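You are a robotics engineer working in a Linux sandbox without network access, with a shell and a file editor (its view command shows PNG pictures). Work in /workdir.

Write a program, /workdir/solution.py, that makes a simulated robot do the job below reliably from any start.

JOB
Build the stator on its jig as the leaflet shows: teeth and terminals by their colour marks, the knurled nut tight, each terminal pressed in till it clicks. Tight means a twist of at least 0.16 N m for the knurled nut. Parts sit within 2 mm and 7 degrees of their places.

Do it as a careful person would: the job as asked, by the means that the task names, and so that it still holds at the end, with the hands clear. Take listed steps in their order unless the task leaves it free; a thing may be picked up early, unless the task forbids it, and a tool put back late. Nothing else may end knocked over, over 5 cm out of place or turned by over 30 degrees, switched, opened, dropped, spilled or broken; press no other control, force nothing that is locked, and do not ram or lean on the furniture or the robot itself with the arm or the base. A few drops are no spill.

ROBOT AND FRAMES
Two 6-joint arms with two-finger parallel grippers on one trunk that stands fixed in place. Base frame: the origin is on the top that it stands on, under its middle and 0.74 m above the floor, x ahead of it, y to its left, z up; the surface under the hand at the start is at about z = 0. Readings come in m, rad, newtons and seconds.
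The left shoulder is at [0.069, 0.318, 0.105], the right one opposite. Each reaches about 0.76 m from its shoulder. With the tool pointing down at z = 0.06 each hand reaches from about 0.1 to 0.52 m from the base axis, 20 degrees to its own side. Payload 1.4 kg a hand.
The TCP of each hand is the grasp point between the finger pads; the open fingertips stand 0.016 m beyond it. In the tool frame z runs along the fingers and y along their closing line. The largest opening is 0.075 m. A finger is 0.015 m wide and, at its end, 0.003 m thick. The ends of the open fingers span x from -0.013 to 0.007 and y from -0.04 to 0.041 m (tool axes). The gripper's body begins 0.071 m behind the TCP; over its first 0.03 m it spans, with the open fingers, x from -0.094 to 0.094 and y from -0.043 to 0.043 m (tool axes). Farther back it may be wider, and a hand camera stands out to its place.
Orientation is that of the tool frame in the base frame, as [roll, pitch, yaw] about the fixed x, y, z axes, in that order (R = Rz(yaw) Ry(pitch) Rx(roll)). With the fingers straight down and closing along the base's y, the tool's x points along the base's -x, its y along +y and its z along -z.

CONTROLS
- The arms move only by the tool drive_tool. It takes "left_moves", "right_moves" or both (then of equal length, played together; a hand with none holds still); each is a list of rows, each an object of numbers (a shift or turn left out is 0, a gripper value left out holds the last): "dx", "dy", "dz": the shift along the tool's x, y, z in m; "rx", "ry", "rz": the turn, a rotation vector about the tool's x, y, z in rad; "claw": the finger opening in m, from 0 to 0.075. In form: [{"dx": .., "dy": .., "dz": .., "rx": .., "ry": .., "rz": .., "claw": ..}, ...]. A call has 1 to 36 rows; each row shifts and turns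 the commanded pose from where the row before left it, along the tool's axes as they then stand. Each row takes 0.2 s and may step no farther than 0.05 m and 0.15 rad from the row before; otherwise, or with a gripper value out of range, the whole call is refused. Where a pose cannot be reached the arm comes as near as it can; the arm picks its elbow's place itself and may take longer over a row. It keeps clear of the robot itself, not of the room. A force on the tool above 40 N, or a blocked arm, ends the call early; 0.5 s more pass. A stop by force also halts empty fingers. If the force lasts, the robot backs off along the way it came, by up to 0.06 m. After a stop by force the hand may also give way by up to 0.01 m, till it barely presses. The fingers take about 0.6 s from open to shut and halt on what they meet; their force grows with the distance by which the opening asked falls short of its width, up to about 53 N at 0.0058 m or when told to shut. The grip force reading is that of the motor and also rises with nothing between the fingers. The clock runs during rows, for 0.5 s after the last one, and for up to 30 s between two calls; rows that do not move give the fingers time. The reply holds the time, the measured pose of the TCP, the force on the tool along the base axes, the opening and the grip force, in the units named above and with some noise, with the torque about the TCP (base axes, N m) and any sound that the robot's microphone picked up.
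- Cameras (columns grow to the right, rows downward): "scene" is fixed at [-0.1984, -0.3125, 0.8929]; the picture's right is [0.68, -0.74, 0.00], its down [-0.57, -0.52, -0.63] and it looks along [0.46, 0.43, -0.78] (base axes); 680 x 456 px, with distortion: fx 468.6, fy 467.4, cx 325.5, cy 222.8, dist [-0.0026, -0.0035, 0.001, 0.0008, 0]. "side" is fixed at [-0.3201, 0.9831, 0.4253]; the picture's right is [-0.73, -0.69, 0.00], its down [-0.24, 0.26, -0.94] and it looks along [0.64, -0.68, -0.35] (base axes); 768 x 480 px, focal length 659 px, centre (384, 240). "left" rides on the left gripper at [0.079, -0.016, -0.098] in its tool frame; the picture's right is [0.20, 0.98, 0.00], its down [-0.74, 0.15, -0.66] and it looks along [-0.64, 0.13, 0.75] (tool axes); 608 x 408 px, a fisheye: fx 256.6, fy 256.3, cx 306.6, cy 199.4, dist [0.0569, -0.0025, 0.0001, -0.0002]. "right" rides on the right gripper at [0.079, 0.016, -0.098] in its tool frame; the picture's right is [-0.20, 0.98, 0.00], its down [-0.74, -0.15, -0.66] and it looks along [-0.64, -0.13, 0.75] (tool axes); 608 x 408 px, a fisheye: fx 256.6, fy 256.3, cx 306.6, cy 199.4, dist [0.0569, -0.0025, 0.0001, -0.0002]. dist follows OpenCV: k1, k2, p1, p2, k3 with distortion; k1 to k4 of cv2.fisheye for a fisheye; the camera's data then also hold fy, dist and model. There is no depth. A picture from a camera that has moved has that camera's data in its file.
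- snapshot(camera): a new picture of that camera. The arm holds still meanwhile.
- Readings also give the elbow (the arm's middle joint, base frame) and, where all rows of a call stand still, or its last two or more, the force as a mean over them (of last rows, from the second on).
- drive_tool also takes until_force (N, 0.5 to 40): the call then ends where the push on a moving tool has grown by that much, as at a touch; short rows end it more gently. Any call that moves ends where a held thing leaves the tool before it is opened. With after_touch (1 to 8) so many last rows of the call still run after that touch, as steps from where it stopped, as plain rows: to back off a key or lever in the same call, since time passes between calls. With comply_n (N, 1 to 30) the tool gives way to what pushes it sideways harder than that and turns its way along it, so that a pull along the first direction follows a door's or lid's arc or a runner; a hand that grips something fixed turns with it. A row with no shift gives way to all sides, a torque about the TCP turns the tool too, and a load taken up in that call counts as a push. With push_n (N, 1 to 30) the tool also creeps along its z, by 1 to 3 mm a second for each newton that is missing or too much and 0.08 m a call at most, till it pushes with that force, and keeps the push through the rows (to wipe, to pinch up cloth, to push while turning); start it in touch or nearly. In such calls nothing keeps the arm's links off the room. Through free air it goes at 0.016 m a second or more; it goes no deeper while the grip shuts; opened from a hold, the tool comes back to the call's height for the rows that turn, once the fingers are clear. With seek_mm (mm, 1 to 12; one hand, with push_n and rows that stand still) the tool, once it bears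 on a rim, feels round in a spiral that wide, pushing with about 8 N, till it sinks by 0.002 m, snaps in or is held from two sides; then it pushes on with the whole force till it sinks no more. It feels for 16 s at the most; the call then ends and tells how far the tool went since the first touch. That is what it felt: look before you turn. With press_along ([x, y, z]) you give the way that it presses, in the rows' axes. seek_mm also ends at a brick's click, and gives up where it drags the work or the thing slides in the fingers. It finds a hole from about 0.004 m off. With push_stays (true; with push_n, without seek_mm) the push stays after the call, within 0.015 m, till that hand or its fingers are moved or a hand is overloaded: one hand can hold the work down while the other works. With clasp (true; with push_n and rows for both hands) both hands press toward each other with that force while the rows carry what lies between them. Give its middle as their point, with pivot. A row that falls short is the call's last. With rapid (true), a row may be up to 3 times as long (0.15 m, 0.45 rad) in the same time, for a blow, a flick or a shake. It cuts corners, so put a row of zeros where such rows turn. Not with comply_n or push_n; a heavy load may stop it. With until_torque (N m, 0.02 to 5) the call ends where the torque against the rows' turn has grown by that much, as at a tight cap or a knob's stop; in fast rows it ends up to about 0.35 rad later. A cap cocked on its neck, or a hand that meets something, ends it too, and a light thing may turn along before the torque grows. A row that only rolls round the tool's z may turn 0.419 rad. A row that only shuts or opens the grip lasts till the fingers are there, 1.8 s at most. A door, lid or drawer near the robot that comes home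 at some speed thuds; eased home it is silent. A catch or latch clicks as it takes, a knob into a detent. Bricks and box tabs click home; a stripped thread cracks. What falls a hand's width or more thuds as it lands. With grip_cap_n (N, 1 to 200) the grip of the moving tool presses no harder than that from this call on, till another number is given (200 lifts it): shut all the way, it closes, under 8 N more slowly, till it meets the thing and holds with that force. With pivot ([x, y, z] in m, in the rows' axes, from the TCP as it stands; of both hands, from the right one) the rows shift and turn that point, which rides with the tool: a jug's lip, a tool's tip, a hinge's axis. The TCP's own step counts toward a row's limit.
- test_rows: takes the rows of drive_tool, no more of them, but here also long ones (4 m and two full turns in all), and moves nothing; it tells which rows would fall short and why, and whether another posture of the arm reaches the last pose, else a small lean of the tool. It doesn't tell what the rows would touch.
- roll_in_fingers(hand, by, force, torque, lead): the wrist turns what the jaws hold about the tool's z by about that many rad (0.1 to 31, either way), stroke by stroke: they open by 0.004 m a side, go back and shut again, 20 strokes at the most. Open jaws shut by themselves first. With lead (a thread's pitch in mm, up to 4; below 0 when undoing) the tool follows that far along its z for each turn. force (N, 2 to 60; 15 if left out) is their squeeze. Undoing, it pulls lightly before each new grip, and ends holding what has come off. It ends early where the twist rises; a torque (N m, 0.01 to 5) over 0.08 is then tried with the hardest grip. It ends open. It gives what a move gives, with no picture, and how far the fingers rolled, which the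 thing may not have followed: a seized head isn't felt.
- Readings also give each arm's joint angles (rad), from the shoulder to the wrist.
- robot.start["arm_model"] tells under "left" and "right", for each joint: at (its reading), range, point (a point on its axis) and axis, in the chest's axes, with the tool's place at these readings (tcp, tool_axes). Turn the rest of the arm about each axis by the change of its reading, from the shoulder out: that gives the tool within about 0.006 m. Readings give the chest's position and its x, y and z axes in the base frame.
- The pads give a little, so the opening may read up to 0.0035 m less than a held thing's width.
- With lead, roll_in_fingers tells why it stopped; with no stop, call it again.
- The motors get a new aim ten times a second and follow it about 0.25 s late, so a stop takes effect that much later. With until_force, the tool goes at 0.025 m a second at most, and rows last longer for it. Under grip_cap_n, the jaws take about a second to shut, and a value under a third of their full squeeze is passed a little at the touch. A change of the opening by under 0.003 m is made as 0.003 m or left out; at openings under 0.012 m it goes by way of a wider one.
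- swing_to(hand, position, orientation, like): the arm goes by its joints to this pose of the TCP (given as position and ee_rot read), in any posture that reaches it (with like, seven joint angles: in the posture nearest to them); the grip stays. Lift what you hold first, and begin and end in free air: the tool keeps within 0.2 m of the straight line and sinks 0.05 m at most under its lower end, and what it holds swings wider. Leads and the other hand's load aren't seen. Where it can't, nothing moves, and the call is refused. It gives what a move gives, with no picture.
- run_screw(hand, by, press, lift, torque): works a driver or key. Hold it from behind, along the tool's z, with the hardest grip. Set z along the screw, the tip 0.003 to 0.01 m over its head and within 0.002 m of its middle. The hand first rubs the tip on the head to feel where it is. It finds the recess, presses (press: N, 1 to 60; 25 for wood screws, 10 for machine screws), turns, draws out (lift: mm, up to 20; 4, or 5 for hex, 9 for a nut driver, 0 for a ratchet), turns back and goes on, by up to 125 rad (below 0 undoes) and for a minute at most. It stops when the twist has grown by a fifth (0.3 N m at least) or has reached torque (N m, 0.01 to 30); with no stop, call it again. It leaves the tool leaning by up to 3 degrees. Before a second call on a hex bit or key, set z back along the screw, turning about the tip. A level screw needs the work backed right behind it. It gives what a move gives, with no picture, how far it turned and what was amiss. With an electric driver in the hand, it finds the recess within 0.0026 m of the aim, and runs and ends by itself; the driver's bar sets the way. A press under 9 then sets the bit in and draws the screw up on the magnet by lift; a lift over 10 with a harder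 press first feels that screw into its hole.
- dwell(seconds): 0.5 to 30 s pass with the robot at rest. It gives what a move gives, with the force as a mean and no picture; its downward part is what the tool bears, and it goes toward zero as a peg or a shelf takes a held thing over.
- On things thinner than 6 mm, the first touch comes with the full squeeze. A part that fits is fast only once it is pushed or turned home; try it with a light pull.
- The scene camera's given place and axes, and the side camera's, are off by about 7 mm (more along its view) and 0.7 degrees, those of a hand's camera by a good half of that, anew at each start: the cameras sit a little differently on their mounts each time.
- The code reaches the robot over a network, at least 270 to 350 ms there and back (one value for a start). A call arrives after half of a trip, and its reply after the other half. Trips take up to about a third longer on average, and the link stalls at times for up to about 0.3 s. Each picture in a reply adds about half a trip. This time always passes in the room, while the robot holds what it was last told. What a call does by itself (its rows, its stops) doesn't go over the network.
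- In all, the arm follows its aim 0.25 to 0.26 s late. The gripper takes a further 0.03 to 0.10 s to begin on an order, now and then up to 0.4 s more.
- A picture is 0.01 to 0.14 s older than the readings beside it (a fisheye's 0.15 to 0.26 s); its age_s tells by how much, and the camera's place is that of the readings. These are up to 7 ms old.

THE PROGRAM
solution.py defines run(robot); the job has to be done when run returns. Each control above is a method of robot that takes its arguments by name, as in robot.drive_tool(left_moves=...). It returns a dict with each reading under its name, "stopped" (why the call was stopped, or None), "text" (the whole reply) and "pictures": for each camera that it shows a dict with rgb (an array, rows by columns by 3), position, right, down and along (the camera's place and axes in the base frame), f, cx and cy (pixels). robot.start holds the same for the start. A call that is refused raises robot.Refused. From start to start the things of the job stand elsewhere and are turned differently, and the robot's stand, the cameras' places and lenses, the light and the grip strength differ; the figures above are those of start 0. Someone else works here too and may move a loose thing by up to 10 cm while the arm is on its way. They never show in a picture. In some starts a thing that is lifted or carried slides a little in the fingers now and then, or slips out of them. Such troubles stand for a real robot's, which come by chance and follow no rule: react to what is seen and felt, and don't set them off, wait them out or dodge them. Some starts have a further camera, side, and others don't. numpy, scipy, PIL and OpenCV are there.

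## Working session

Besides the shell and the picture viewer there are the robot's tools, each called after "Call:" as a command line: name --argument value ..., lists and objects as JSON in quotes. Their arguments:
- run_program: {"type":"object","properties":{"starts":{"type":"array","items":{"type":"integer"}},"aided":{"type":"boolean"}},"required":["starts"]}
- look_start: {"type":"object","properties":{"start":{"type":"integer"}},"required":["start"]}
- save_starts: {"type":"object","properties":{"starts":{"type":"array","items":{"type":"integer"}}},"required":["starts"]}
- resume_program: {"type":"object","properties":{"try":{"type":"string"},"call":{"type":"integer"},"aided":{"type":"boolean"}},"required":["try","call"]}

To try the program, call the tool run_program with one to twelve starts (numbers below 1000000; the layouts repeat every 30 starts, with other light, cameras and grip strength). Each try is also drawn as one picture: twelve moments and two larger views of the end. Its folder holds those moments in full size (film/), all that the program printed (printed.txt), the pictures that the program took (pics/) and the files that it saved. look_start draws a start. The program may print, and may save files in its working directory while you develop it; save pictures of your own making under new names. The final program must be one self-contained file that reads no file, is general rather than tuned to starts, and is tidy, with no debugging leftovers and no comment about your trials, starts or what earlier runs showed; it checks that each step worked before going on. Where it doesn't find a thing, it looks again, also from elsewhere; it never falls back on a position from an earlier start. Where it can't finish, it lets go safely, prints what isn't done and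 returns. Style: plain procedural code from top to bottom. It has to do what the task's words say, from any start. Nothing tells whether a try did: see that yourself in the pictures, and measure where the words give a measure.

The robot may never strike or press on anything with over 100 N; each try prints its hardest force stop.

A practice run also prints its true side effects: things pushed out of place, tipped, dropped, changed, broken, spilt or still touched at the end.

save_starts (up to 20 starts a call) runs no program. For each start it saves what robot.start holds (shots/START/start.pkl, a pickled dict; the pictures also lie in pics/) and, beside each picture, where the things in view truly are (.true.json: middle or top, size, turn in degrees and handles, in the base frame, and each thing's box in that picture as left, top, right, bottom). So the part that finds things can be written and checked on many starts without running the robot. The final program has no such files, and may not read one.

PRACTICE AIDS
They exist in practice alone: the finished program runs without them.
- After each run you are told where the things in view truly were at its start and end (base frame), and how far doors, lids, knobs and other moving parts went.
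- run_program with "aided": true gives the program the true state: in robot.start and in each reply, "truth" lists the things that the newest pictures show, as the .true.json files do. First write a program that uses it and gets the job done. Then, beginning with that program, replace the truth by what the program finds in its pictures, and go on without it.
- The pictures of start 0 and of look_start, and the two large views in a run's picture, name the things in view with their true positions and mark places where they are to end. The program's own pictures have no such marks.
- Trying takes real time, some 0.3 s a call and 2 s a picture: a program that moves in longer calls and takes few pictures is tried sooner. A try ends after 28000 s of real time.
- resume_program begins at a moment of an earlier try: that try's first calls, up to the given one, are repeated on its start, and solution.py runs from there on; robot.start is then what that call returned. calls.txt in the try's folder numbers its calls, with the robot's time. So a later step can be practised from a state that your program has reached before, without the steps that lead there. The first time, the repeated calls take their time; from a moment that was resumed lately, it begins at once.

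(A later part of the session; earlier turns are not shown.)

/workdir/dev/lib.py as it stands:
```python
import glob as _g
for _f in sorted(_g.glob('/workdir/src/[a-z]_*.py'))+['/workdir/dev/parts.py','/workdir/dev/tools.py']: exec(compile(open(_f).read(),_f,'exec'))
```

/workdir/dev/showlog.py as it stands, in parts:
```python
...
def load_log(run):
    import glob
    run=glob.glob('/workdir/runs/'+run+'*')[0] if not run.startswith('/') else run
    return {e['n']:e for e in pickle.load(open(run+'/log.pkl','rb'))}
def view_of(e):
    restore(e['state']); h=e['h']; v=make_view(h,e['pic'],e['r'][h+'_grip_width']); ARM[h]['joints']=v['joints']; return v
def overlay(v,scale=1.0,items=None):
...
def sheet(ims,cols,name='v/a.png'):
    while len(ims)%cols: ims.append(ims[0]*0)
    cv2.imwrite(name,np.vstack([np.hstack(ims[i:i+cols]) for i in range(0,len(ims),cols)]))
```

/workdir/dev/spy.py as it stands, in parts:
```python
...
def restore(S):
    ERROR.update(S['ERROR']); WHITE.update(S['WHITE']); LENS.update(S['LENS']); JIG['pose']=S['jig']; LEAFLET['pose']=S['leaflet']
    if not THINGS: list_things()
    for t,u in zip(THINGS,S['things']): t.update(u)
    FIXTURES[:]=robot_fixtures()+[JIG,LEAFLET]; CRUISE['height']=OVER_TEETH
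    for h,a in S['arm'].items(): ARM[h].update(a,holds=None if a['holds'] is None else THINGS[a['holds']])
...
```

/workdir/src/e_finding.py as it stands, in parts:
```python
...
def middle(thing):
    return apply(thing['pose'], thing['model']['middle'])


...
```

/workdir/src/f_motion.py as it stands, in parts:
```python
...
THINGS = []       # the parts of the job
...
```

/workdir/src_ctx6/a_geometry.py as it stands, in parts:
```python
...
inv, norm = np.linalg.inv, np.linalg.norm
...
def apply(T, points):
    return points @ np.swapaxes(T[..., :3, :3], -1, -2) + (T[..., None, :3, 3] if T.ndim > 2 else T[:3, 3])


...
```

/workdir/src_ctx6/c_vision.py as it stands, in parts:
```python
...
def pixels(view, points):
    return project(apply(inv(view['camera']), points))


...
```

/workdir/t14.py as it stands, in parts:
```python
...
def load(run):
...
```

```bash
cd /workdir; for s in 3 4 7 8; do echo "== $s"; grep -h "SITS" runs/032_start$s/debug.txt | sed 's/\[[0-9]*\] SITS //' | cut -c1-75 | awk '{printf "%s; ", $0} END {print ""}' | sed 's/ tooth//g; s/  */ /g' | cut -c1-1500; done; grep -h "draw\|snap\|ALIGN" runs/032_start[3478]/debug.txt | grep -v call | sed 's/np.float64//g' | cut -c1-110; grep -c "over socket" runs/032_start[347]/debug.txt
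```

```text
== 3
red 0.438 0.958 (-0.1 -0.7 -0.7 | -0.1 -0.0 -0.4) ; red 0.47 0.961 (0.2 0.4 -1.0 | -0.1 -0.1 0.6) ; red 0.43 0.695 (-0.3 -0.2 -0.6 | -0.2 -0.0 -0.3) ; red 0.474 0.729 (0.6 -0.1 -0.8 | -0.5 -0.7 0.2) ; yellow 0.597 0.94 (0.3 -0.2 -0.6 | -0.1 -0.1 -0.3) ; yellow 0.573 0.932 (-0.3 0.7 -1.0 | 0.3 -0.0 0.8) ; yellow 0.533 0.529 (0.2 -0.3 0.6 | -0.1 -0.4 -0.5) ; yellow 0.417 0.624 (0.0 0.1 -1.1 | -0.6 0.1 1.1) ; blue 0.59 0.579 (-0.0 0.1 -0.1 | -0.3 -0.2 -0.6) ; blue 0.619 0.472 (0.4 0.2 -0.1 | 0.2 -0.7 -0.7) ; blue 0.563 0.462 (-1.3 0.1 0.1 | 0.7 1.0 0.1) ; blue 0.552 0.529 (0.0 -0.3 0.8 | 0.1 -0.4 -0.1) ; sleeve 0.505 0.669 (-1.3 0.9 2.4 | 0.7 0.2 2.5) sleeve[0.289, 0.026, 0.039]; mandrel 0.575 0.492 (-0.2 -0.2 2.0 | -0.9 -1.8 0.1) mandrel[0.29, 0.026, 0.; board 0.485 0.794 (-0.4 0.1 0.4 | -0.2 0.7 -0.1) board[0.29, 0.026, 0.084]-; nut 0.369 0.829 (0.2 0.6 0.4 | -0.0 0.3 -0.0) nut[0.29, 0.026, 0.109]61/0; blue terminal 0.529 0.762 (0.0 -0.3 1.1 | 0.6 0.1 0.0) ; yellow terminal 0.295 0.913 (0.4 0.4 0.6 | -0.1 0.3 -0.0) ; red terminal 0.0 0.0 (0.0 0.0 -0.0 | 0.0 0.0 -0.0) red[0.255, 0.026, 0.096]; 
== 4
red 0.478 0.954 (0.6 0.3 -0.3 | 0.4 -0.3 -0.1) ; red 0.389 0.949 (-0.2 -1.0 -0.7 | -0.0 0.1 -0.4) ; red 0.584 0.642 (0.6 0.0 -0.3 | -0.2 -0.8 0.3) ; red 0.476 0.64 (-0.6 -0.6 -0.7 | -0.1 0.4 -0.8) ; yellow 0.568 0.906 (-0.2 -0.2 -0.2 | 0.0 -0.0 -0.8) ; yellow 0.546 0.919 (0.4 0.3 -0.5 | 0.1 -0.3 0.5) ; yellow 0.627 0.6 (0.1 0.0 0.1 | -0.1 -0.3 -0.3) ; yellow 0.513 0.748 (0.5 -0.2 -0.6 | 0.2 -0.2 -0.3) ; blue 0.635 0.593 (0.4 -0.0 0.0 | 0.3 -0.4 0.2) ; blue 0.63 0.651 (-0.6 -0.0 -0.2 | 0.1 0.1 0.2) ; blue 0.591 0.579 (0.9 -0.3 0.7 | -0.2 -1.0 0.4) ; blue 0.481 0.617 (-0.6 -0.1 -0.0 | 0.1 0.3 -0.0) ; sleeve 0.52 0.764 (1.5 -0.1 -0.5 | -0.0 -0.1 0.2) sleeve[0.29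, -0.176, 0.03; mandrel 0.416 0.417 (0.4 -1.5 1.7 | -0.9 -0.8 0.0) mandrel[0.29, -0.176, 0.; board 0.493 0.791 (-0.1 -0.1 0.2 | -0.2 0.4 0.1) board[0.29, -0.175, 0.084]; nut 0.552 0.88 (-0.2 -0.3 0.1 | 0.0 0.0 0.1) nut[0.29, -0.176, 0.109]125/0; blue terminal 0.398 0.851 (0.2 -0.2 1.4 | 0.3 -0.0 -0.0) ; yellow terminal 0.328 0.926 (1.0 -0.8 0.5 | -0.5 0.1 -0.0) ; red terminal 0.482 0.856 (-0.4 0.2 1.2 | 0.1 -0.3 -0.0) ; 
== 7
red 0.413 0.944 (-0.3 -0.8 -0.6 | 0.2 -0.1 -0.8) ; red 0.528 0.96 (0.2 0.6 -0.9 | -0.1 -0.2 -0.4) ; red 0.606 0.716 (0.4 0.3 -0.6 | 0.1 -0.4 -0.0) ; red 0.567 0.631 (-0.4 -0.4 -0.7 | -0.2 0.3 -1.2) ; yellow 0.598 0.934 (-0.2 -0.2 -0.2 | -0.2 -0.5 -0.7) ; yellow 0.594 0.963 (0.7 -0.4 -0.1 | 0.6 -0.1 -0.4) ; yellow 0.647 0.523 (-0.2 -0.1 -0.2 | -0.2 -0.5 -0.5) ; yellow 0.659 0.683 (0.1 0.4 -1.0 | -0.4 0.1 -0.3) ; blue 0.633 0.663 (-0.5 -0.2 -0.6 | -0.4 0.2 -0.2) ; blue 0.587 0.647 (-0.8 -0.2 0.3 | -0.6 0.4 -0.4) ; blue 0.51 0.84 (0.0 0.0 0.5 | -0.8 -0.3 -0.8) ; blue 0.602 0.594 (0.4 -0.2 0.4 | 0.7 -0.6 0.0) ; sleeve 0.636 0.849 (-1.8 -0.0 0.4 | -0.1 0.7 -0.1) sleeve[0.29, -0.176, 0.0; mandrel 0.555 0.61 (-0.2 0.1 2.0 | 0.8 -0.4 -0.1) mandrel[0.289, -0.175, 0.; board 0.634 0.808 (-0.1 0.0 0.1 | -0.3 0.1 -0.0) board[0.29, -0.175, 0.084]; nut 0.495 0.868 (-0.6 0.3 -0.5 | 0.2 0.2 0.0) nut[0.289, -0.175, 0.109]170/; blue terminal 0.535 0.927 (0.5 -0.4 1.8 | 0.4 0.3 -0.0) ; yellow terminal 0.311 0.925 (0.7 0.4 1.2 | -0.0 0.1 0.0) ; red terminal 0.284 0.75 (-1.5 -0.1 1.2 | 0.5 -0.3 0.0) ; 
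== 8
red 0.412 0.918 (-0.3 -0.5 -0.5 | -0.1 -0.1 0.3) ; red 0.451 0.933 (0.1 0.4 -1.4 | -0.2 0.0 0.2) ; red 0.638 0.664 (0.4 0.1 0.2 | -0.2 -0.4 -0.4) ; red 0.542 0.716 (0.4 -0.2 -0.9 | -0.1 -0.0 0.0) ; yellow 0.561 0.948 (-0.2 0.0 0.0 | 0.5 -0.1 0.9) ; yellow 0.602 0.938 (0.0 0.6 0.4 | -0.3 -0.1 -0.9) ; yellow 0.641 0.542 (-0.1 0.0 0.4 | 0.2 0.0 0.5) ; yellow 0.51 0.669 (-0.3 -0.0 -0.6 | 0.3 0.2 0.1) ; blue 0.557 0.647 (-0.4 0.0 -0.1 | -0.3 -0.2 -0.5) ; blue 0.645 0.683 (0.5 -0.1 -0.2 | 0.2 -0.2 0.1) ; blue 0.541 0.542 (-0.3 -0.1 -0.1 | -0.4 -0.2 -0.2) ; blue 0.56 0.531 (0.5 -0.2 -0.2 | 0.4 -0.3 0.5) ; sleeve 0.501 0.67 (1.4 0.8 1.5 | 1.0 -0.2 0.3) sleeve[0.291, 0.025, 0.039]9; mandrel 0.531 0.509 (1.1 0.0 1.8 | 0.2 -1.4 -0.1) mandrel[0.29, 0.024, 0.06; board 0.54 0.764 (-0.3 0.0 0.5 | 0.2 0.3 -0.1) board[0.29, 0.024, 0.084]-90; nut 0.388 0.816 (0.3 0.5 0.1 | 0.1 0.2 0.0) nut[0.29, 0.024, 0.109]26/0; 
[596]    draw -0.567 [-2.2, -0.1, 24.5] 0.18 (1.6 -0.1 10.3 | -0.7 0.7 -1.7)
[598]    draw 0.567 [0.2, -0.3, 23.1] 0.21 (-0.4 -2.9 12.7 | 0.8 0.9 -1.7)
[609] ALIGN ((0.001260347942398201), (0.009014788655839549)) 0.004
[632] ALIGN ((0.0007995398934896273), (9.717026091166514e-05)) 0.004
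[684]    press 15 (-2.3 1.4 -6.8 | -0.1 0.5 0.3) [0.1, 1.3, 15.7] snap
[719]    press 15 (-0.7 -0.4 -7.4 | 0.0 0.4 -0.1) [0.2, 0.1, 17.1] snap
[778]    press 15 (-1.1 -0.9 -8.7 | -0.3 0.5 0.0) [0.9, 0.4, 15.4] snap
[786] ALIGN ((0.0019537882360593194), (0.022710636336366274)) 0.004
[807] ALIGN ((0.0008180452113648602), (-0.0003532510216091231)) 0.004
[581]    draw -0.567 [-0.4, -0.2, 22.4] 0.29 (1.6 1.0 11.3 | -1.2 1.7 -1.6)
[583]    draw 0.567 [2.5, -0.9, 22.8] 0.24 (2.4 -2.0 12.4 | 1.2 1.4 -2.0)
[603] ALIGN ((0.0014020058494279288), (0.12573473149347353)) 0.004
[622] ALIGN ((0.0006673813908558215), (-0.012651403192453769)) 0.004
[652]    press 15 (0.3 -3.1 -1.6 | -1.0 0.1 -0.2) [-0.1, -1.0, 15.9] snap
[687]    press 15 (-0.7 0.0 -2.4 | -0.0 0.3 -0.0) [0.8, -0.8, 16.8] snap
[766]    press 15 (-1.1 0.8 -3.2 | 0.2 0.4 0.1) [0.5, 0.9, 17.3] snap
[773] ALIGN ((0.0009332509678172358), (-0.0870580182734768)) 0.004
[797] ALIGN ((0.0007534095732913313), (-0.0003480420777097953)) 0.004
[595]    draw -0.567 [-2.5, -2.1, 22.9] 0.28 (1.5 2.1 7.5 | -1.5 1.1 -1.5)
[597]    draw 0.567 [-0.5, 1.2, 22.4] 0.22 (4.9 -0.3 7.3 | 0.6 1.7 -1.6)
[608] ALIGN ((0.0003828214097378283), (0.009201393766830556)) 0.004
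[649]    press 15 (-1.9 4.6 -3.7 | 1.4 0.7 0.5) [-1.1, -0.2, 16.7] snap
[705]    press 15 (-0.6 -2.1 -4.0 | -0.5 0.2 -0.0) [-2.2, 0.8, 15.7] snap
[771] ALIGN ((0.0012292843302515797), (-0.005720573829399653)) 0.004
[789] ALIGN ((0.00034701740286299153), (0.0021677701370637643)) 0.004
[714]    draw -0.567 [-1.1, 1.2, 25.4] 0.25 (1.5 0.7 9.4 | -1.2 1.1 -2.0)
[716]    draw 0.567 [-1.0, 0.3, 23.9] 0.25 (1.4 -2.6 11.6 | 1.3 0.5 -2.1)
[727] ALIGN ((0.001447870756511548), (0.0011307291650063077)) 0.004
runs/032_start3/debug.txt:3
runs/032_start4/debug.txt:3
runs/032_start7/debug.txt:3
```

```bash
cd /workdir && awk '/fitted red tooth/{c++} c>=3' runs/032_start6/debug.txt | grep -v "travel\|home" | cut -c1-170 | head -90; grep -n "MISHAP\|PLAN" runs/032_start6/debug.txt | head -8 | cut -c1-150
```

```text
[135] == checkpoint fitted red tooth t 257.9
[135] PLAN right red tooth [ 0.076 -0.046  0.031] up 47 None [ 0.385 -0.289  0.   ]
[137] rivals [0.52 0.18] [0.82 0.75]
[137] inspect red tooth 0.522 0.82 (-1.5 2.0 1.6 | -0.0 0.1 -0.6)
[142] rivals [0.39 0.13] [0.92 0.66]
[142] inspect red tooth 0.394 0.917 (1.0 0.1 0.1 | -0.0 0.1 0.8)
[142] grip off (3.1 1.3 0.2 | -1.1 0.4 -0.5)
[143] shut 0.014 54.0
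[145] load 0 [0.51 0.53] [0.87 0.85] (-0.4 -0.8 0.6 | -0.5 1.7 -0.1)
[147] load 0 [0.68 0.68] [0.94 0.96] (-0.5 0.2 -0.3 | -0.1 0.3 -0.1)
[150] down 0.0 [ 0.0004 -0.0001  0.0008] [-1.9, -1.3, 0.3]
[151] down 0.003 [0.0006 0.0003 0.0006] [-1.2, 0.1, 2.6]
[155] rivals [0.07 0.09] [0.19 0.17]
[155] inspect red tooth 0.094 0.171 (-2.8 2.1 10.7 | -0.0 0.1 171.6)
[155] MISHAP the red tooth isn't where it was seen
[164] search [('red tooth', array([ 0.37, -0.26,  0.01]), np.float64(0.63))]
[164] PLAN right red tooth [ 0.37 -0.26  0.01] lying 58 None [ 0.37  -0.619  0.   ]
[166] rivals [0.18 0.31 0.22 0.13 0.16 0.27 0.19 0.14 0.15] [0.67 0.85 0.67 0.53 0.7  0.8  0.72 0.55 0.21]
[166] inspect red tooth 0.315 0.85 (5.0 -2.8 1.7 | -1.0 -1.3 168.9)
[166] MISHAP the red tooth lies otherwise than it seemed
[167] PLAN right red tooth [ 0.367 -0.26   0.011] lying 78 None [ 0.13  -0.724  0.   ]
[169] rivals [0.32 0.33 0.23 0.11 0.16 0.29 0.23 0.13 0.14] [0.89 0.89 0.67 0.44 0.76 0.85 0.78 0.63 0.19]
[169] inspect red tooth 0.327 0.895 (1.0 -1.5 -0.6 | -0.7 -0.1 -1.0)
[173] rivals [0.27 0.27 0.23 0.09 0.08 0.24 0.22 0.08 0.09] [0.78 0.78 0.6  0.38 0.83 0.69 0.92 0.83 0.21]
[173] inspect red tooth 0.223 0.923 (-0.3 0.3 58.1 | 4.9 175.0 1.3)
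[173] grip off (1.7 -0.1 36.9 | 4.5 -175.1 2.8)
[174] shut 0.02 54.2
[176] MISHAP the fingers missed the red tooth
[177] PLAN right red tooth [ 0.369 -0.262  0.012] lying 62 None [ 0.37  -0.619  0.   ]
[179] rivals [0.34 0.41 0.34 0.24 0.2  0.52 0.55 0.14 0.24 0.38 0.37 0.23 0.13 0.52 0.47 0.19 0.26] [0.64 0.64 0.59 0.4  0.08 0.67 0.64 0.03 0.48 0.63 0.62 0.45 0.12 0.66
[179] inspect red tooth 0.549 0.642 (6.4 1.4 57.5 | -179.0 5.2 9.1)
[179] MISHAP the red tooth lies otherwise than it seemed
[180] PLAN right red tooth [ 0.366 -0.261  0.015] lying 58 None [ 0.37  -0.619  0.   ]
[182] rivals [0.21 0.38 0.22 0.09 0.11 0.32 0.17 0.13 0.11] [0.68 0.91 0.68 0.42 0.53 0.85 0.8  0.66 0.29]
[182] inspect red tooth 0.385 0.914 (-2.0 2.6 -0.4 | 1.0 -0.9 179.7)
[182] MISHAP the red tooth lies otherwise than it seemed
[183] PLAN left red tooth [ 0.368 -0.26   0.01 ] lying 78 None [0.4   0.026 0.   ]
[186] rivals [0.42 0.42 0.37 0.18 0.14 0.32 0.27 0.12 0.15] [0.87 0.87 0.79 0.56 0.57 0.84 0.77 0.35 0.28]
[186] inspect red tooth 0.419 0.872 (-1.2 2.2 1.4 | 0.5 -0.3 0.0)
[193] rivals [0.4  0.38 0.33 0.15 0.12 0.28 0.32 0.11 0.11] [0.84 0.84 0.52 0.84 0.61 0.78 0.73 0.47 0.34]
[193] inspect red tooth 0.397 0.842 (-1.2 -1.7 1.0 | -0.3 0.5 -0.8)
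[193] grip off (-1.2 0.7 -1.3 | -1.1 -0.6 0.5)
[194] shut 0.016 54.1
[195]   call drive_tool left {} t 385.2 F [-0.5, 1.6, 0.3] w 0.0 {'stopped': 'stopped in row 3 (left hand): the held thing left the tool; the commanded pose is now the me
[195] MISHAP the red tooth has slipped out of the fingers
[206] search [('red tooth', array([ 0.37 , -0.263,  0.01 ]), np.float64(0.62))]
[206] PLAN right red tooth [ 0.37  -0.263  0.01 ] lying 58 None [ 0.37  -0.619  0.   ]
[208] rivals [0.15 0.28 0.17 0.14 0.14 0.25 0.17 0.15 0.11 0.27 0.21 0.13 0.14 0.23 0.17 0.14 0.12] [0.65 0.89 0.74 0.54 0.73 0.83 0.78 0.59 0.2  0.83 0.7  0.58 0.68 0.84
[208] inspect red tooth 0.282 0.885 (4.2 -2.8 0.4 | -0.5 -1.5 167.4)
[208] MISHAP the red tooth lies otherwise than it seemed
[209] PLAN right red tooth [ 0.367 -0.264  0.01 ] lying 75 None [ 0.385 -0.319  0.013]
[211] rivals [0.45 0.45 0.24 0.1  0.19 0.39 0.3  0.19 0.17] [0.92 0.92 0.97 0.4  0.61 0.88 0.84 0.55 0.37]
[211] inspect red tooth 0.454 0.922 (0.4 -0.7 -0.6 | -0.4 -0.2 -0.2)
[215] rivals [0.46 0.47 0.53 0.1  0.14 0.4  0.32 0.14 0.11] [0.91 0.91 0.93 0.35 0.59 0.87 0.86 0.52 0.14]
[215] inspect red tooth 0.533 0.928 (1.1 2.0 -0.6 | -0.9 3.2 -178.2)
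[215] grip off (4.7 -0.5 26.9 | -176.0 -3.0 30.0)
[216] shut 0.02 54.5
[218] MISHAP the fingers missed the red tooth
[219] PLAN right red tooth [ 0.368 -0.265  0.013] lying 58 None [ 0.37  -0.619  0.   ]
[221] rivals [0.26 0.38 0.25 0.15 0.18 0.32 0.2  0.14 0.14] [0.67 0.91 0.68 0.5  0.77 0.83 0.74 0.63 0.22]
[221] inspect red tooth 0.375 0.906 (1.4 2.3 2.2 | 0.7 -3.6 178.3)
[221] MISHAP the red tooth lies otherwise than it seemed
[222] PLAN right red tooth [ 0.367 -0.263  0.01 ] lying 76 None [ 0.385 -0.319  0.013]
[224] rivals [0.48 0.49 0.36 0.12 0.18 0.39 0.22 0.16 0.12] [0.92 0.92 0.78 0.42 0.61 0.86 0.75 0.57 0.32]
[224] inspect red tooth 0.487 0.923 (0.1 0.9 -1.6 | 0.2 -0.2 -0.2)
[228] rivals [0.43 0.42 0.31 0.08 0.13 0.33 0.31 0.13 0.09] [0.89 0.89 0.8  0.4  0.73 0.83 0.77 0.5  0.24]
[228] inspect red tooth 0.428 0.89 (0.3 -0.1 -0.4 | -0.2 0.5 0.7)
[228] grip off (0.9 0.6 0.9 | 0.4 -0.4 -0.4)
[229] shut 0.019 54.2
[231] MISHAP the fingers missed the red tooth
[232] PLAN right red tooth [ 0.368 -0.265  0.01 ] lying 78 None [ 0.13  -0.724  0.   ]
[234] rivals [0.31 0.32 0.21 0.11 0.16 0.29 0.19 0.15 0.12] [0.89 0.89 0.68 0.46 0.63 0.86 0.78 0.65 0.24]
[234] inspect red tooth 0.316 0.889 (-0.6 -0.8 2.0 | -0.6 0.1 -0.1)
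[237] rivals [0.26 0.26 0.18 0.1  0.08 0.23 0.17 0.07 0.12] [0.88 0.88 0.57 0.51 0.49 0.77 0.84 0.37 0.28]
[237] inspect red tooth 0.264 0.88 (0.2 0.4 -0.8 | -0.1 0.3 -0.8)
[237] grip off (0.6 -0.4 0.7 | -0.5 -0.0 0.1)
[238] shut 0.02 53.6
[240] MISHAP the fingers missed the red tooth
[241] PLAN left red tooth [ 0.367 -0.264  0.01 ] lying 78 None [0.4   0.026 0.   ]
[244] rivals [0.47 0.47 0.4  0.2  0.14 0.39 0.31 0.14 0.17] [0.83 0.84 0.68 0.53 0.53 0.84 0.7  0.37 0.24]
[244] inspect red tooth 0.467 0.839 (-0.2 0.1 1.0 | 0.5 -1.0 0.6)
[249] rivals [0.39 0.42 0.38 0.12 0.1  0.29 0.33 0.11 0.11] [0.87 0.87 0.58 0.75 0.6  0.83 0.66 0.36 0.31]
[249] inspect red tooth 0.421 0.868 (-1.9 2.0 1.4 | -0.4 0.9 -0.4)
[249] grip off (0.5 -2.8 -1.0 | -0.5 -0.8 0.1)
[250] shut 0.018 54.0
[252] MISHAP the fingers missed the red tooth
[253] END t 540.4
36:[67] PLAN right red tooth [ 0.045 -0.148  0.031] up 7 0 [ 0.228 -0.187  0.015]
56:[87] PLAN right red tooth [ 0.406 -0.315  0.029] up 2 1 [ 0.248 -0.262  0.015]
85:[116] PLAN right red tooth [ 0.399 -0.147  0.03 ] up 2 1 [ 0.265 -0.252  0.015]
104:[135] PLAN right red tooth [ 0.076 -0.046  0.031] up 47 None [ 0.385 -0.289  0.   ]
125:[155] MISHAP the red tooth isn't where it was seen
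131:[164] PLAN right red tooth [ 0.37 -0.26  0.01] lying 58 None [ 0.37  -0.619  0.   ]
135:[166] MISHAP the red tooth lies otherwise than it seemed
136:[167] PLAN right red tooth [ 0.367 -0.26   0.011] lying 78 None [ 0.13  -0.724  0.   ]
```

```bash
cd /workdir && for s in 3 4 7 8; do echo == $s; awk '/checkpoint run down/{f=1;print p} /checkpoint tight/{f=0} f&&/board 0/{print; if(++c>=3) exit} /board 0/{p=$0}' runs/032_start$s/debug.txt | cut -c1-170; done; cat sl.py; python3 sl.py 032_start6 147 155 166 228 -p >/dev/null
```

```text
== 3
[590] board 0.535 (-0.9 1.2 0.0 | -0.0 -0.0 -1.1) mandrel[0.29, 0.026, 0.065]-148/0 board[0.289, 0.026, 0.084]-91/0 nut[0.29, 0.026, 0.102]87/0
[596] board 0.563 (0.2 0.7 0.0 | -0.0 0.0 -28.6) mandrel[0.29, 0.026, 0.065]-175/0 board[0.29, 0.026, 0.084]-118/0 nut[0.29, 0.026, 0.102]38/0
[598] board 0.464 (-1.2 0.4 -0.1 | -0.0 0.0 -81.5) mandrel[0.289, 0.025, 0.065]131/0 board[0.288, 0.025, 0.084]-171/0 nut[0.289, 0.025, 0.102]-22/0
[601] board 0.618 (-1.3 0.3 0.4 | 0.0 0.0 -2.3) mandrel[0.289, 0.025, 0.066]-150/1 board[0.289, 0.025, 0.084]-92/1 nut[0.289, 0.025, 0.102]57/1
== 4
[577] board 0.391 (0.5 -0.1 0.3 | 0.0 -0.0 -3.6) mandrel[0.29, -0.176, 0.065]13/0 board[0.29, -0.175, 0.084]-94/0 nut[0.29, -0.176, 0.102]150/0
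[581] board 0.418 (0.4 0.7 -0.1 | -0.0 0.0 -17.0) mandrel[0.289, -0.175, 0.065]-1/0 board[0.29, -0.175, 0.084]-107/0 nut[0.289, -0.175, 0.102]102/0
[583] board 0.52 (-0.6 -0.6 0.1 | -0.0 0.0 -65.7) mandrel[0.289, -0.176, 0.065]-51/0 board[0.289, -0.176, 0.084]-156/0 nut[0.289, -0.176, 0.102]44/0
[586] board 0.33 (0.5 -0.0 0.8 | -0.0 -0.0 -5.1) mandrel[0.289, -0.175, 0.069]13/1 board[0.29, -0.176, 0.087]-93/1 nut[0.289, -0.176, 0.105]108/1
== 7
[591] board 0.498 (2.3 -1.3 0.2 | -0.0 0.0 -3.5) mandrel[0.291, -0.175, 0.065]60/0 board[0.291, -0.176, 0.084]-93/0 nut[0.291, -0.175, 0.102]-166/0
[595] board 0.515 (2.3 -0.7 -0.4 | -0.0 0.0 -26.9) mandrel[0.291, -0.175, 0.065]37/0 board[0.291, -0.176, 0.084]-117/0 nut[0.291, -0.175, 0.102]134/0
[597] board 0.588 (1.5 0.3 -0.2 | -0.0 0.0 -82.5) mandrel[0.291, -0.175, 0.065]-20/0 board[0.291, -0.175, 0.084]-173/0 nut[0.291, -0.175, 0.102]71/0
[600] board 0.518 (0.2 -2.3 0.3 | 0.0 0.0 -3.0) mandrel[0.29, -0.177, 0.066]60/1 board[0.29, -0.177, 0.084]-93/1 nut[0.29, -0.177, 0.102]152/1
== 8
[710] board 0.587 (-0.8 -0.2 0.2 | -0.0 0.0 -2.7) mandrel[0.29, 0.025, 0.065]3/0 board[0.289, 0.025, 0.084]-93/0 nut[0.29, 0.025, 0.102]50/0
[714] board 0.563 (1.1 0.4 -0.2 | 0.0 0.0 -30.1) mandrel[0.291, 0.026, 0.065]-24/0 board[0.29, 0.026, 0.084]-120/0 nut[0.291, 0.026, 0.102]1/0
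[716] board 0.48 (-0.9 1.2 -0.2 | 0.0 0.0 -82.8) mandrel[0.289, 0.026, 0.065]-77/0 board[0.289, 0.027, 0.084]-172/0 nut[0.289, 0.026, 0.102]-57/0
[719] board 0.536 (-1.3 -1.0 0.2 | 0.0 0.0 -2.4) mandrel[0.289, 0.024, 0.066]4/1 board[0.288, 0.024, 0.085]-92/1 nut[0.289, 0.024, 0.102]24/1
# sl.py run n n n [-c crop] [-p plain]
exec(open('/workdir/dev/showlog.py').read())
a=[x for x in sys.argv[1:] if not x.startswith('-')]; L=load_log(a[0]); ims=[]
for n in a[1:]:
    v=view_of(L[int(n)]); it=[] if '-p' in sys.argv else None
    im=overlay(v,2.0,it)[130:600,330:890] if '-c' in sys.argv else overlay(v,1.0,it)[:330]
    im=np.ascontiguousarray(im); cv2.putText(im,n,(5,15),0,0.5,(255,255,255)); ims.append(im)
sheet(ims,min(len(ims),2))
```

View /workdir/v/a.png

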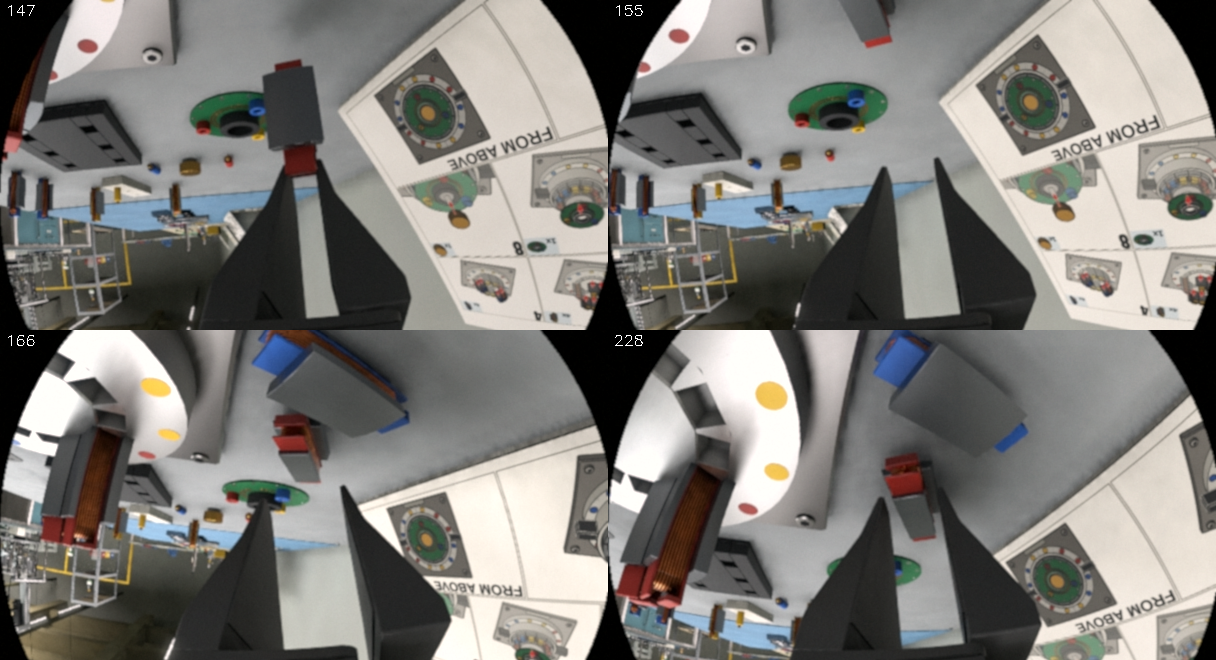

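```bash
cd /workdir && cat > zt.py <<'E'
# zt.py run n:x,y ...  zoom on the thing nearest to x,y (top plain, bottom overlay of the state in the NEXT log entry)
exec(open('/workdir/dev/showlog.py').read())
a=sys.argv[1:]; L=load_log(a[0]); ims=[]; ov=[]; ns=sorted(L)
xy=np.array([float(x) for x in a[1].split(',')])
for n in a[2:]:
    v=view_of(L[int(n)]); restore(L[ns[min(ns.index(int(n))+1,len(ns)-1)]]['state'])
    t=min((t for t in THINGS if t['pose'] is not None),key=lambda t:norm(middle(t)[:2]-xy)); pose=t['pose']
    c=pixels(v,apply(pose,t['model']['middle'])); S=2.2; x,y=(c*S).astype(int)
    for out,items in ((ims,[]),(ov,[(t['model'],pose)])):
        im=cv2.copyMakeBorder(overlay(v,S,items),150,150,150,150,0)[y:y+300,x:x+300].copy(); cv2.putText(im,n,(5,15),0,0.5,(255,255,255)); out.append(im)
sheet(ims+ov,len(ims))
E
python3 zt.py 032_start6 0.37,-0.26 173 193 228 237 249 > /dev/null; grep -c "PLAN.* None" runs/032*/debug.txt; grep -A22 "PLAN.*tooth.* None" runs/032_start[3478]/debug.txt | grep "PLAN.*None\|MISHAP\|shut\|grip off" | cut -d- -f2- | cut -c1-130
```

```text
runs/032_start10/debug.txt:0
runs/032_start3/debug.txt:6
runs/032_start4/debug.txt:4
runs/032_start6/debug.txt:12
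runs/032_start7/debug.txt:5
runs/032_start8/debug.txt:6
0.239  0.031] up 59 None [ 0.175 -0.429  0.   ]
[132] grip off (0.5 -0.4 -0.9 | -0.8 0.0 0.9)
[133] shut 0.025 51.1
[150] grip off (0.2 -0.3 -0.7 | 0.2 0.1 1.0)
0.099  0.032] up 47 None [ 0.13  -0.474  0.   ]
[237] grip off (0.9 -0.5 0.5 | -0.1 0.2 -0.2)
[238] shut 0.014 51.0
0.425  0.009]
[337] grip off (1.3 -0.3 2.6 | 0.2 -0.2 -0.1)
[338] shut 0.021 51.2
0.397  0.015] lying 95 None [ 0.13  -0.474  0.   ]
[353] grip off (-0.1 -0.5 0.8 | 0.8 -1.0 -0.1)
[354] shut 0.021 50.8
0.067  0.031] up 32 None [ 0.13  -0.068  0.   ]
[142] grip off (0.1 -0.1 -1.0 | -0.1 -0.3 0.4)
[143] shut 0.014 53.2
0.069  0.017] lying 112 None [ 0.186 -0.398  0.009]
[329] grip off (1.6 -1.5 0.1 | 0.4 -1.2 0.2)
[330] shut 0.021 52.9
0.411  0.014] lying 114 None [ 0.13  -0.473  0.   ]
[347] grip off (-0.3 0.8 -0.3 | 0.3 -0.2 -0.3)
[348] shut 0.021 52.3
0.516  0.031] up 48 None [ 0.16  -0.514  0.   ]
[147] grip off (-0.0 0.2 -1.5 | 1.8 -0.1 1.4)
[148] shut 0.014 57.6
0.406  0.014] lying 62 None [ 0.13  -0.529  0.   ]
[338] grip off (-0.4 -0.1 0.0 | -0.2 -0.5 -0.4)
[339] shut 0.025 58.0
[342] MISHAP the blue tooth has slipped out of the fingers
0.393  0.017] lying 49 None [ 0.13  -0.529  0.   ]
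[360] grip off (-2.6 -0.4 1.6 | 0.6 -0.7 0.2)
[361] shut 0.014 57.8
0.033  0.03 ] up 22 None [ 0.205 -0.479  0.   ]
[138] grip off (0.1 -0.7 0.1 | -1.0 -0.3 -0.9)
[139] shut 0.012 50.8
0.104  0.012] lying 114 None [ 0.13  -0.479  0.   ]
[257] grip off (0.3 -1.0 0.3 | 1.1 -0.9 -0.5)
[258] shut 0.021 51.2
[261] MISHAP the yellow tooth has slipped out of the fingers
0.104  0.012] lying 114 None [ 0.13  -0.479  0.   ]
[278] grip off (0.1 -0.2 -0.7 | -0.1 0.0 0.3)
[279] shut 0.021 51.0
0.094  0.024] lying 45 None [ 0.13  -0.479  0.   ]
[395] grip off (-0.9 -0.2 1.2 | 2.3 0.4 5.4)
[396] shut 0.014 51.1
0.482  0.01 ] lying 47 None [ 0.13  -0.479  0.   ]
[431] MISHAP the blue tooth lies otherwise than it seemed
0.476  0.02 ] lying 35 None [ 0.13  -0.479  0.   ]
[438] grip off (0.6 -0.1 0.1 | 0.4 0.1 0.2)
[439] shut 0.014 51.1
```

View /workdir/v/a.png

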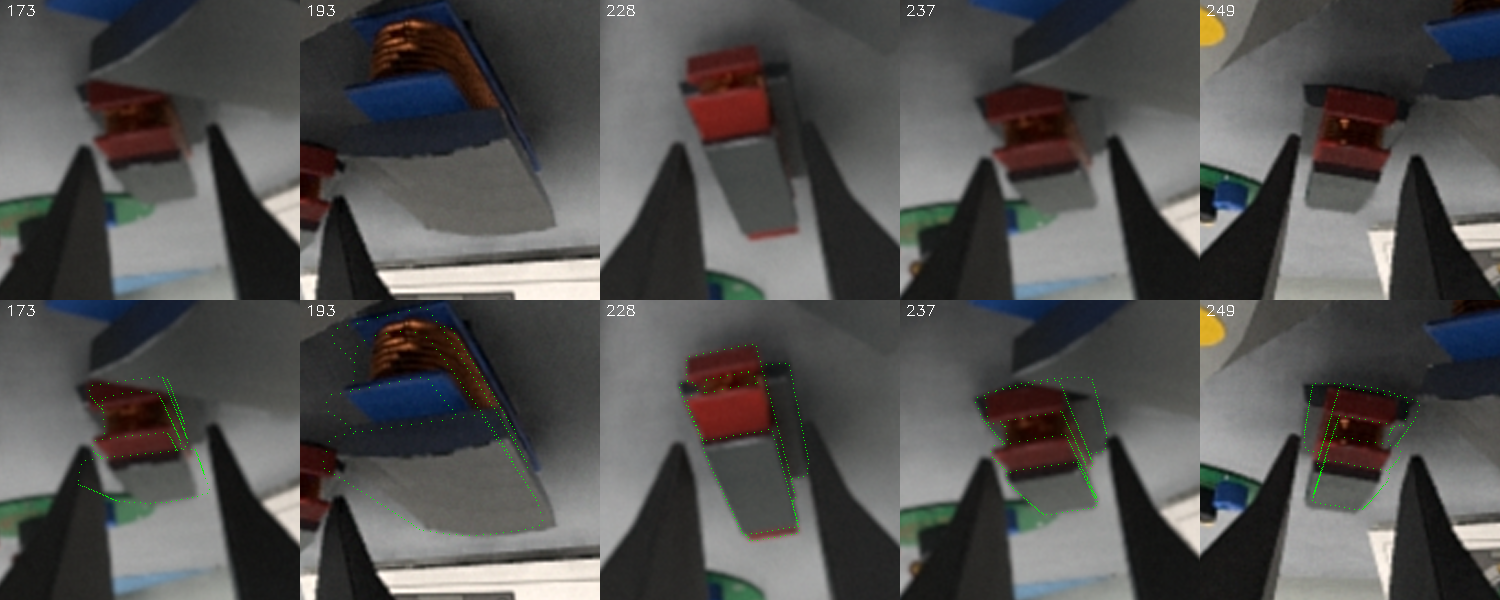

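```bash
cd /workdir && grep "NO PLAN\|inspect\|search" runs/032_start10/debug.txt | tail -32 | head -14 | cut -c1-150; grep "NO PLAN" runs/032_start8/debug.txt | head -3; python3 - <<'E'
import pickle
L=pickle.load(open('/workdir/runs/032_start8/log.pkl','rb'))
seen={}
for e in L:
    for t in e['truth'] or []:
        if 'terminal' in t['name']: seen[t['name']]=(t['centre'],t['yaw'])
print(seen)
L=pickle.load(open('/workdir/runs/032_start10/log.pkl','rb')); print([e['n'] for e in L][-70:-40])
E
grep -n "^RUNS" dev/*.py
```

```text
[69] inspect red tooth 0.522 0.956 (-0.2 -1.9 0.9 | 0.0 -0.1 1.2)
[72] inspect red tooth 0.355 0.892 (0.4 0.1 -0.2 | 0.0 -0.0 0.4)
[88] inspect red tooth 0.487 0.949 (1.4 0.4 2.0 | -0.0 0.2 -0.2)
[93] inspect red tooth 0.413 0.938 (-0.1 1.6 0.6 | -0.0 0.1 1.0)
[112] inspect red tooth 0.408 0.966 (-2.0 1.8 -0.1 | 0.0 0.1 -0.3)
[115] inspect red tooth 0.325 0.907 (-0.3 -2.0 0.6 | 0.0 0.2 1.5)
[130] NO PLAN red tooth [array([0.341, 0.122, 0.016])]
[141] search [('red tooth', array([0.326, 0.158, 0.054]), np.float64(0.54))]
[144] inspect red tooth 0.085 0.268 (16.9 -3.1 2.1 | 0.0 0.0 114.5)
[154] search [('red tooth', array([0.331, 0.156, 0.04 ]), np.float64(0.55))]
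[157] inspect red tooth 0.089 0.38 (-0.3 -0.3 -1.7 | -0.0 -0.0 93.4)
[167] search [('red tooth', array([0.329, 0.154, 0.04 ]), np.float64(0.5))]
[170] inspect red tooth 0.1 0.29 (9.4 4.0 3.3 | 0.0 -0.0 -78.9)
[180] search [('red tooth', array([0.341, 0.121, 0.016]), np.float64(0.87))]
[421] NO PLAN blue tooth [array([ 0.134, -0.472,  0.02 ])]
[730] NO PLAN blue terminal [array([ 0.142, -0.299,  0.007])]
[741] NO PLAN blue terminal [array([ 0.142, -0.299,  0.006])]
{}
[64, 66, 69, 72, 75, 77, 86, 88, 93, 96, 98, 109, 112, 115, 118, 120, 130, 134, 136, 138, 141, 144, 147, 149, 151, 154, 157, 160, 162, 164]
dev/tools.py:104:RUNS=sorted(glob.glob('/workdir/runs/00[89]*'),key=lambda r:int(r.split('start')[1]))
```

```bash
cd /workdir; ls; wc -l src/*.py dev/*.py; cat build.sh; cat dev/main.py; cat dev/spy.py
```

```text
__pycache__
build.sh
dev
mont.py
mt.py
pics
runs
shots
sl.py
solution.py
src
src_ctx6
start0
t1.py
t10.py
t11.py
t12.py
t13.py
t14.py
t15.py
t16.py
t17.py
t18.py
t19.py
t2.py
t20.py
t21.py
t22.py
t23.py
t24.py
t25.py
t26.py
t27.py
t28.py
t29.py
t3.py
t30.py
t31.py
t32.py
t33.py
t34.py
t35.py
t36.py
t37.py
t4.py
t40.py
t41.py
t42.py
t43.py
t44.py
t45.py
t46.py
t47.py
t48.py
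t49.py
t5.py
t6.py
t7.py
t8.py
t9.py
v
zt.py
   124 src/a_geometry.py
   122 src/b_models.py
   188 src/c_vision.py
   139 src/d_calibration.py
   293 src/e_finding.py
   302 src/f_motion.py
    67 src/g_survey.py
   140 src/h_planning.py
   159 src/i_handling.py
   172 src/j_building.py
   148 src/k_nut.py
   109 src/l_job.py
    75 dev/base.py
    42 dev/cam.py
    47 dev/dots.py
    28 dev/e1.py
    24 dev/e10.py
    37 dev/e11.py
    28 dev/e12.py
    34 dev/e13.py
    36 dev/e14.py
    26 dev/e15.py
    20 dev/e16.py
    24 dev/e2.py
    39 dev/e3.py
    49 dev/e4.py
    52 dev/e5.py
     5 dev/e6.py
    50 dev/e7.py
    18 dev/e8.py
    32 dev/e9.py
     6 dev/edit.py
    18 dev/fake.py
    78 dev/fit.py
   125 dev/k.py
     2 dev/lib.py
    11 dev/main.py
    30 dev/parts.py
    23 dev/showlog.py
    54 dev/spy.py
   104 dev/tools.py
  3080 total
#!/bin/bash
cd /workdir; cat src/[a-y]_*.py "$@" > solution.py; python3 -m py_compile solution.py && wc -l solution.py
def run(robot):
    robot=Spy(robot)
    try:
        if not resumed():
            survey(robot); checkpoint('survey')
            dbg('missing',[t['name'] for t in THINGS if t['pose'] is None])
        run_job(robot)
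    except Exception:
        import traceback; dbg(traceback.format_exc())
    finally:
        dbg('END t',SPY.last.get('t')); save_log()
import pickle, time, os, json
np.set_printoptions(precision=4, suppress=True, linewidth=200)
_LOG=open('debug.txt','w',buffering=1)
def dbg(*a):
    print(f'[{SPY.n}]',*[round(float(x),3) if isinstance(x,(float,np.floating)) else x for x in a],file=_LOG)
def mm(T):
    v=untwist(T); return f"({' '.join(f'{x*1e3:.1f}' for x in v[:3])} | {' '.join(f'{x:.1f}' for x in np.degrees(v[3:]))})"
class Spy:
    def __init__(s,robot):
        global SPY; SPY=s
        s.r=robot; s.start=robot.start; s.Refused=robot.Refused; s.n=0; s.log=[]; s.servo=[]; s.last=robot.start; s.loud=False; s.truth=None
    def __getattr__(s,name):
        def call(**k):
            r=getattr(s.r,name)(**k); s.n+=1
            if name=='snapshot':
                h=k['camera']; s.log.append(dict(h=h,pic=r['pictures'][h],truth=r.get('truth'),r=s.last,name='',n=s.n,state=state())); s.truth=r.get('truth')
            else:
                if 't' in r: s.last=r
                extra={a:b for a,b in r.items() if not a.startswith(('left_','right_','chest')) and 'joints allow' not in a and a not in ('t','text','pictures','truth','stops so far') and b is not None}
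                if extra or s.loud:
                    h=k.get('hand') or ('left' if 'left_moves' in k else 'right')
                    dbg('  call',name,h,{a:b for a,b in k.items() if 'moves' not in a},'t',r.get('t'),'F',r.get(h+'_ft_force'),'w',r.get(h+'_grip_width'),extra)
            return r
        return call
def state():
    return dict(n=SPY.n,t=SPY.last.get('t'),ERROR={h:e.copy() for h,e in ERROR.items()},WHITE=dict(WHITE),LENS=dict(LENS),jig=JIG['pose'],
        things=[{k:v for k,v in t.items() if k!='model'} for t in THINGS],leaflet=LEAFLET['pose'],
        arm={h:dict(a,reply=None,holds=None if a['holds'] is None else [t is a['holds'] for t in THINGS].index(True)) for h,a in ARM.items()})
def restore(S):
    ERROR.update(S['ERROR']); WHITE.update(S['WHITE']); LENS.update(S['LENS']); JIG['pose']=S['jig']; LEAFLET['pose']=S['leaflet']
    if not THINGS: list_things()
    for t,u in zip(THINGS,S['things']): t.update(u)
    FIXTURES[:]=robot_fixtures()+[JIG,LEAFLET]; CRUISE['height']=OVER_TEETH
    for h,a in S['arm'].items(): ARM[h].update(a,holds=None if a['holds'] is None else THINGS[a['holds']])
def checkpoint(name):
    pickle.dump(state(),open(f'ck_{SPY.n}.pkl','wb')); dbg('== checkpoint',name,'t',SPY.last.get('t'))
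def resumed():
    """state of the run that is being resumed, if any: the checkpoint whose arm postures match"""
    import glob
    if SPY.start.get('t',9)<1: return False
    r=SPY.r.dwell(seconds=0.5); best=(9,None,None)
    for f in sorted(glob.glob('/workdir/runs/*/ck_*.pkl')):
        S=pickle.load(open(f,'rb'))
        d=sum(np.abs(read_joints(r,h)-S['arm'][h]['joints']).sum() for h in SIDE)+0.01*abs(S.get('t',r['t']-5)-r['t'])
        if d<best[0]: best=(d,f,S)
    S=best[2]; restore(S); SPY.n=S['n']+1; SPY.last=r; dbg('resumed',best[:2])
    for h in SIDE:
        ARM[h].setdefault('sent',ARM[h]['aim']); ARM[h].setdefault('adrift',False); note(r,h)
    return True
def save_log(): pickle.dump(SPY.log,open('log.pkl','wb')); pickle.dump(SPY.servo,open('servo.pkl','wb'))
def truths(names=('nut','board','mandrel')):
    T=SPY.truth or []
    T=T['things'] if isinstance(T,dict) else T
    return ' '.join(f"{t['name'].split()[-1 if 'terminal' not in t['name'] else 0]}{t['centre']}{t['yaw']:.0f}/{t['tilt']}" for t in T if any(n in t['name'] for n in names))
```

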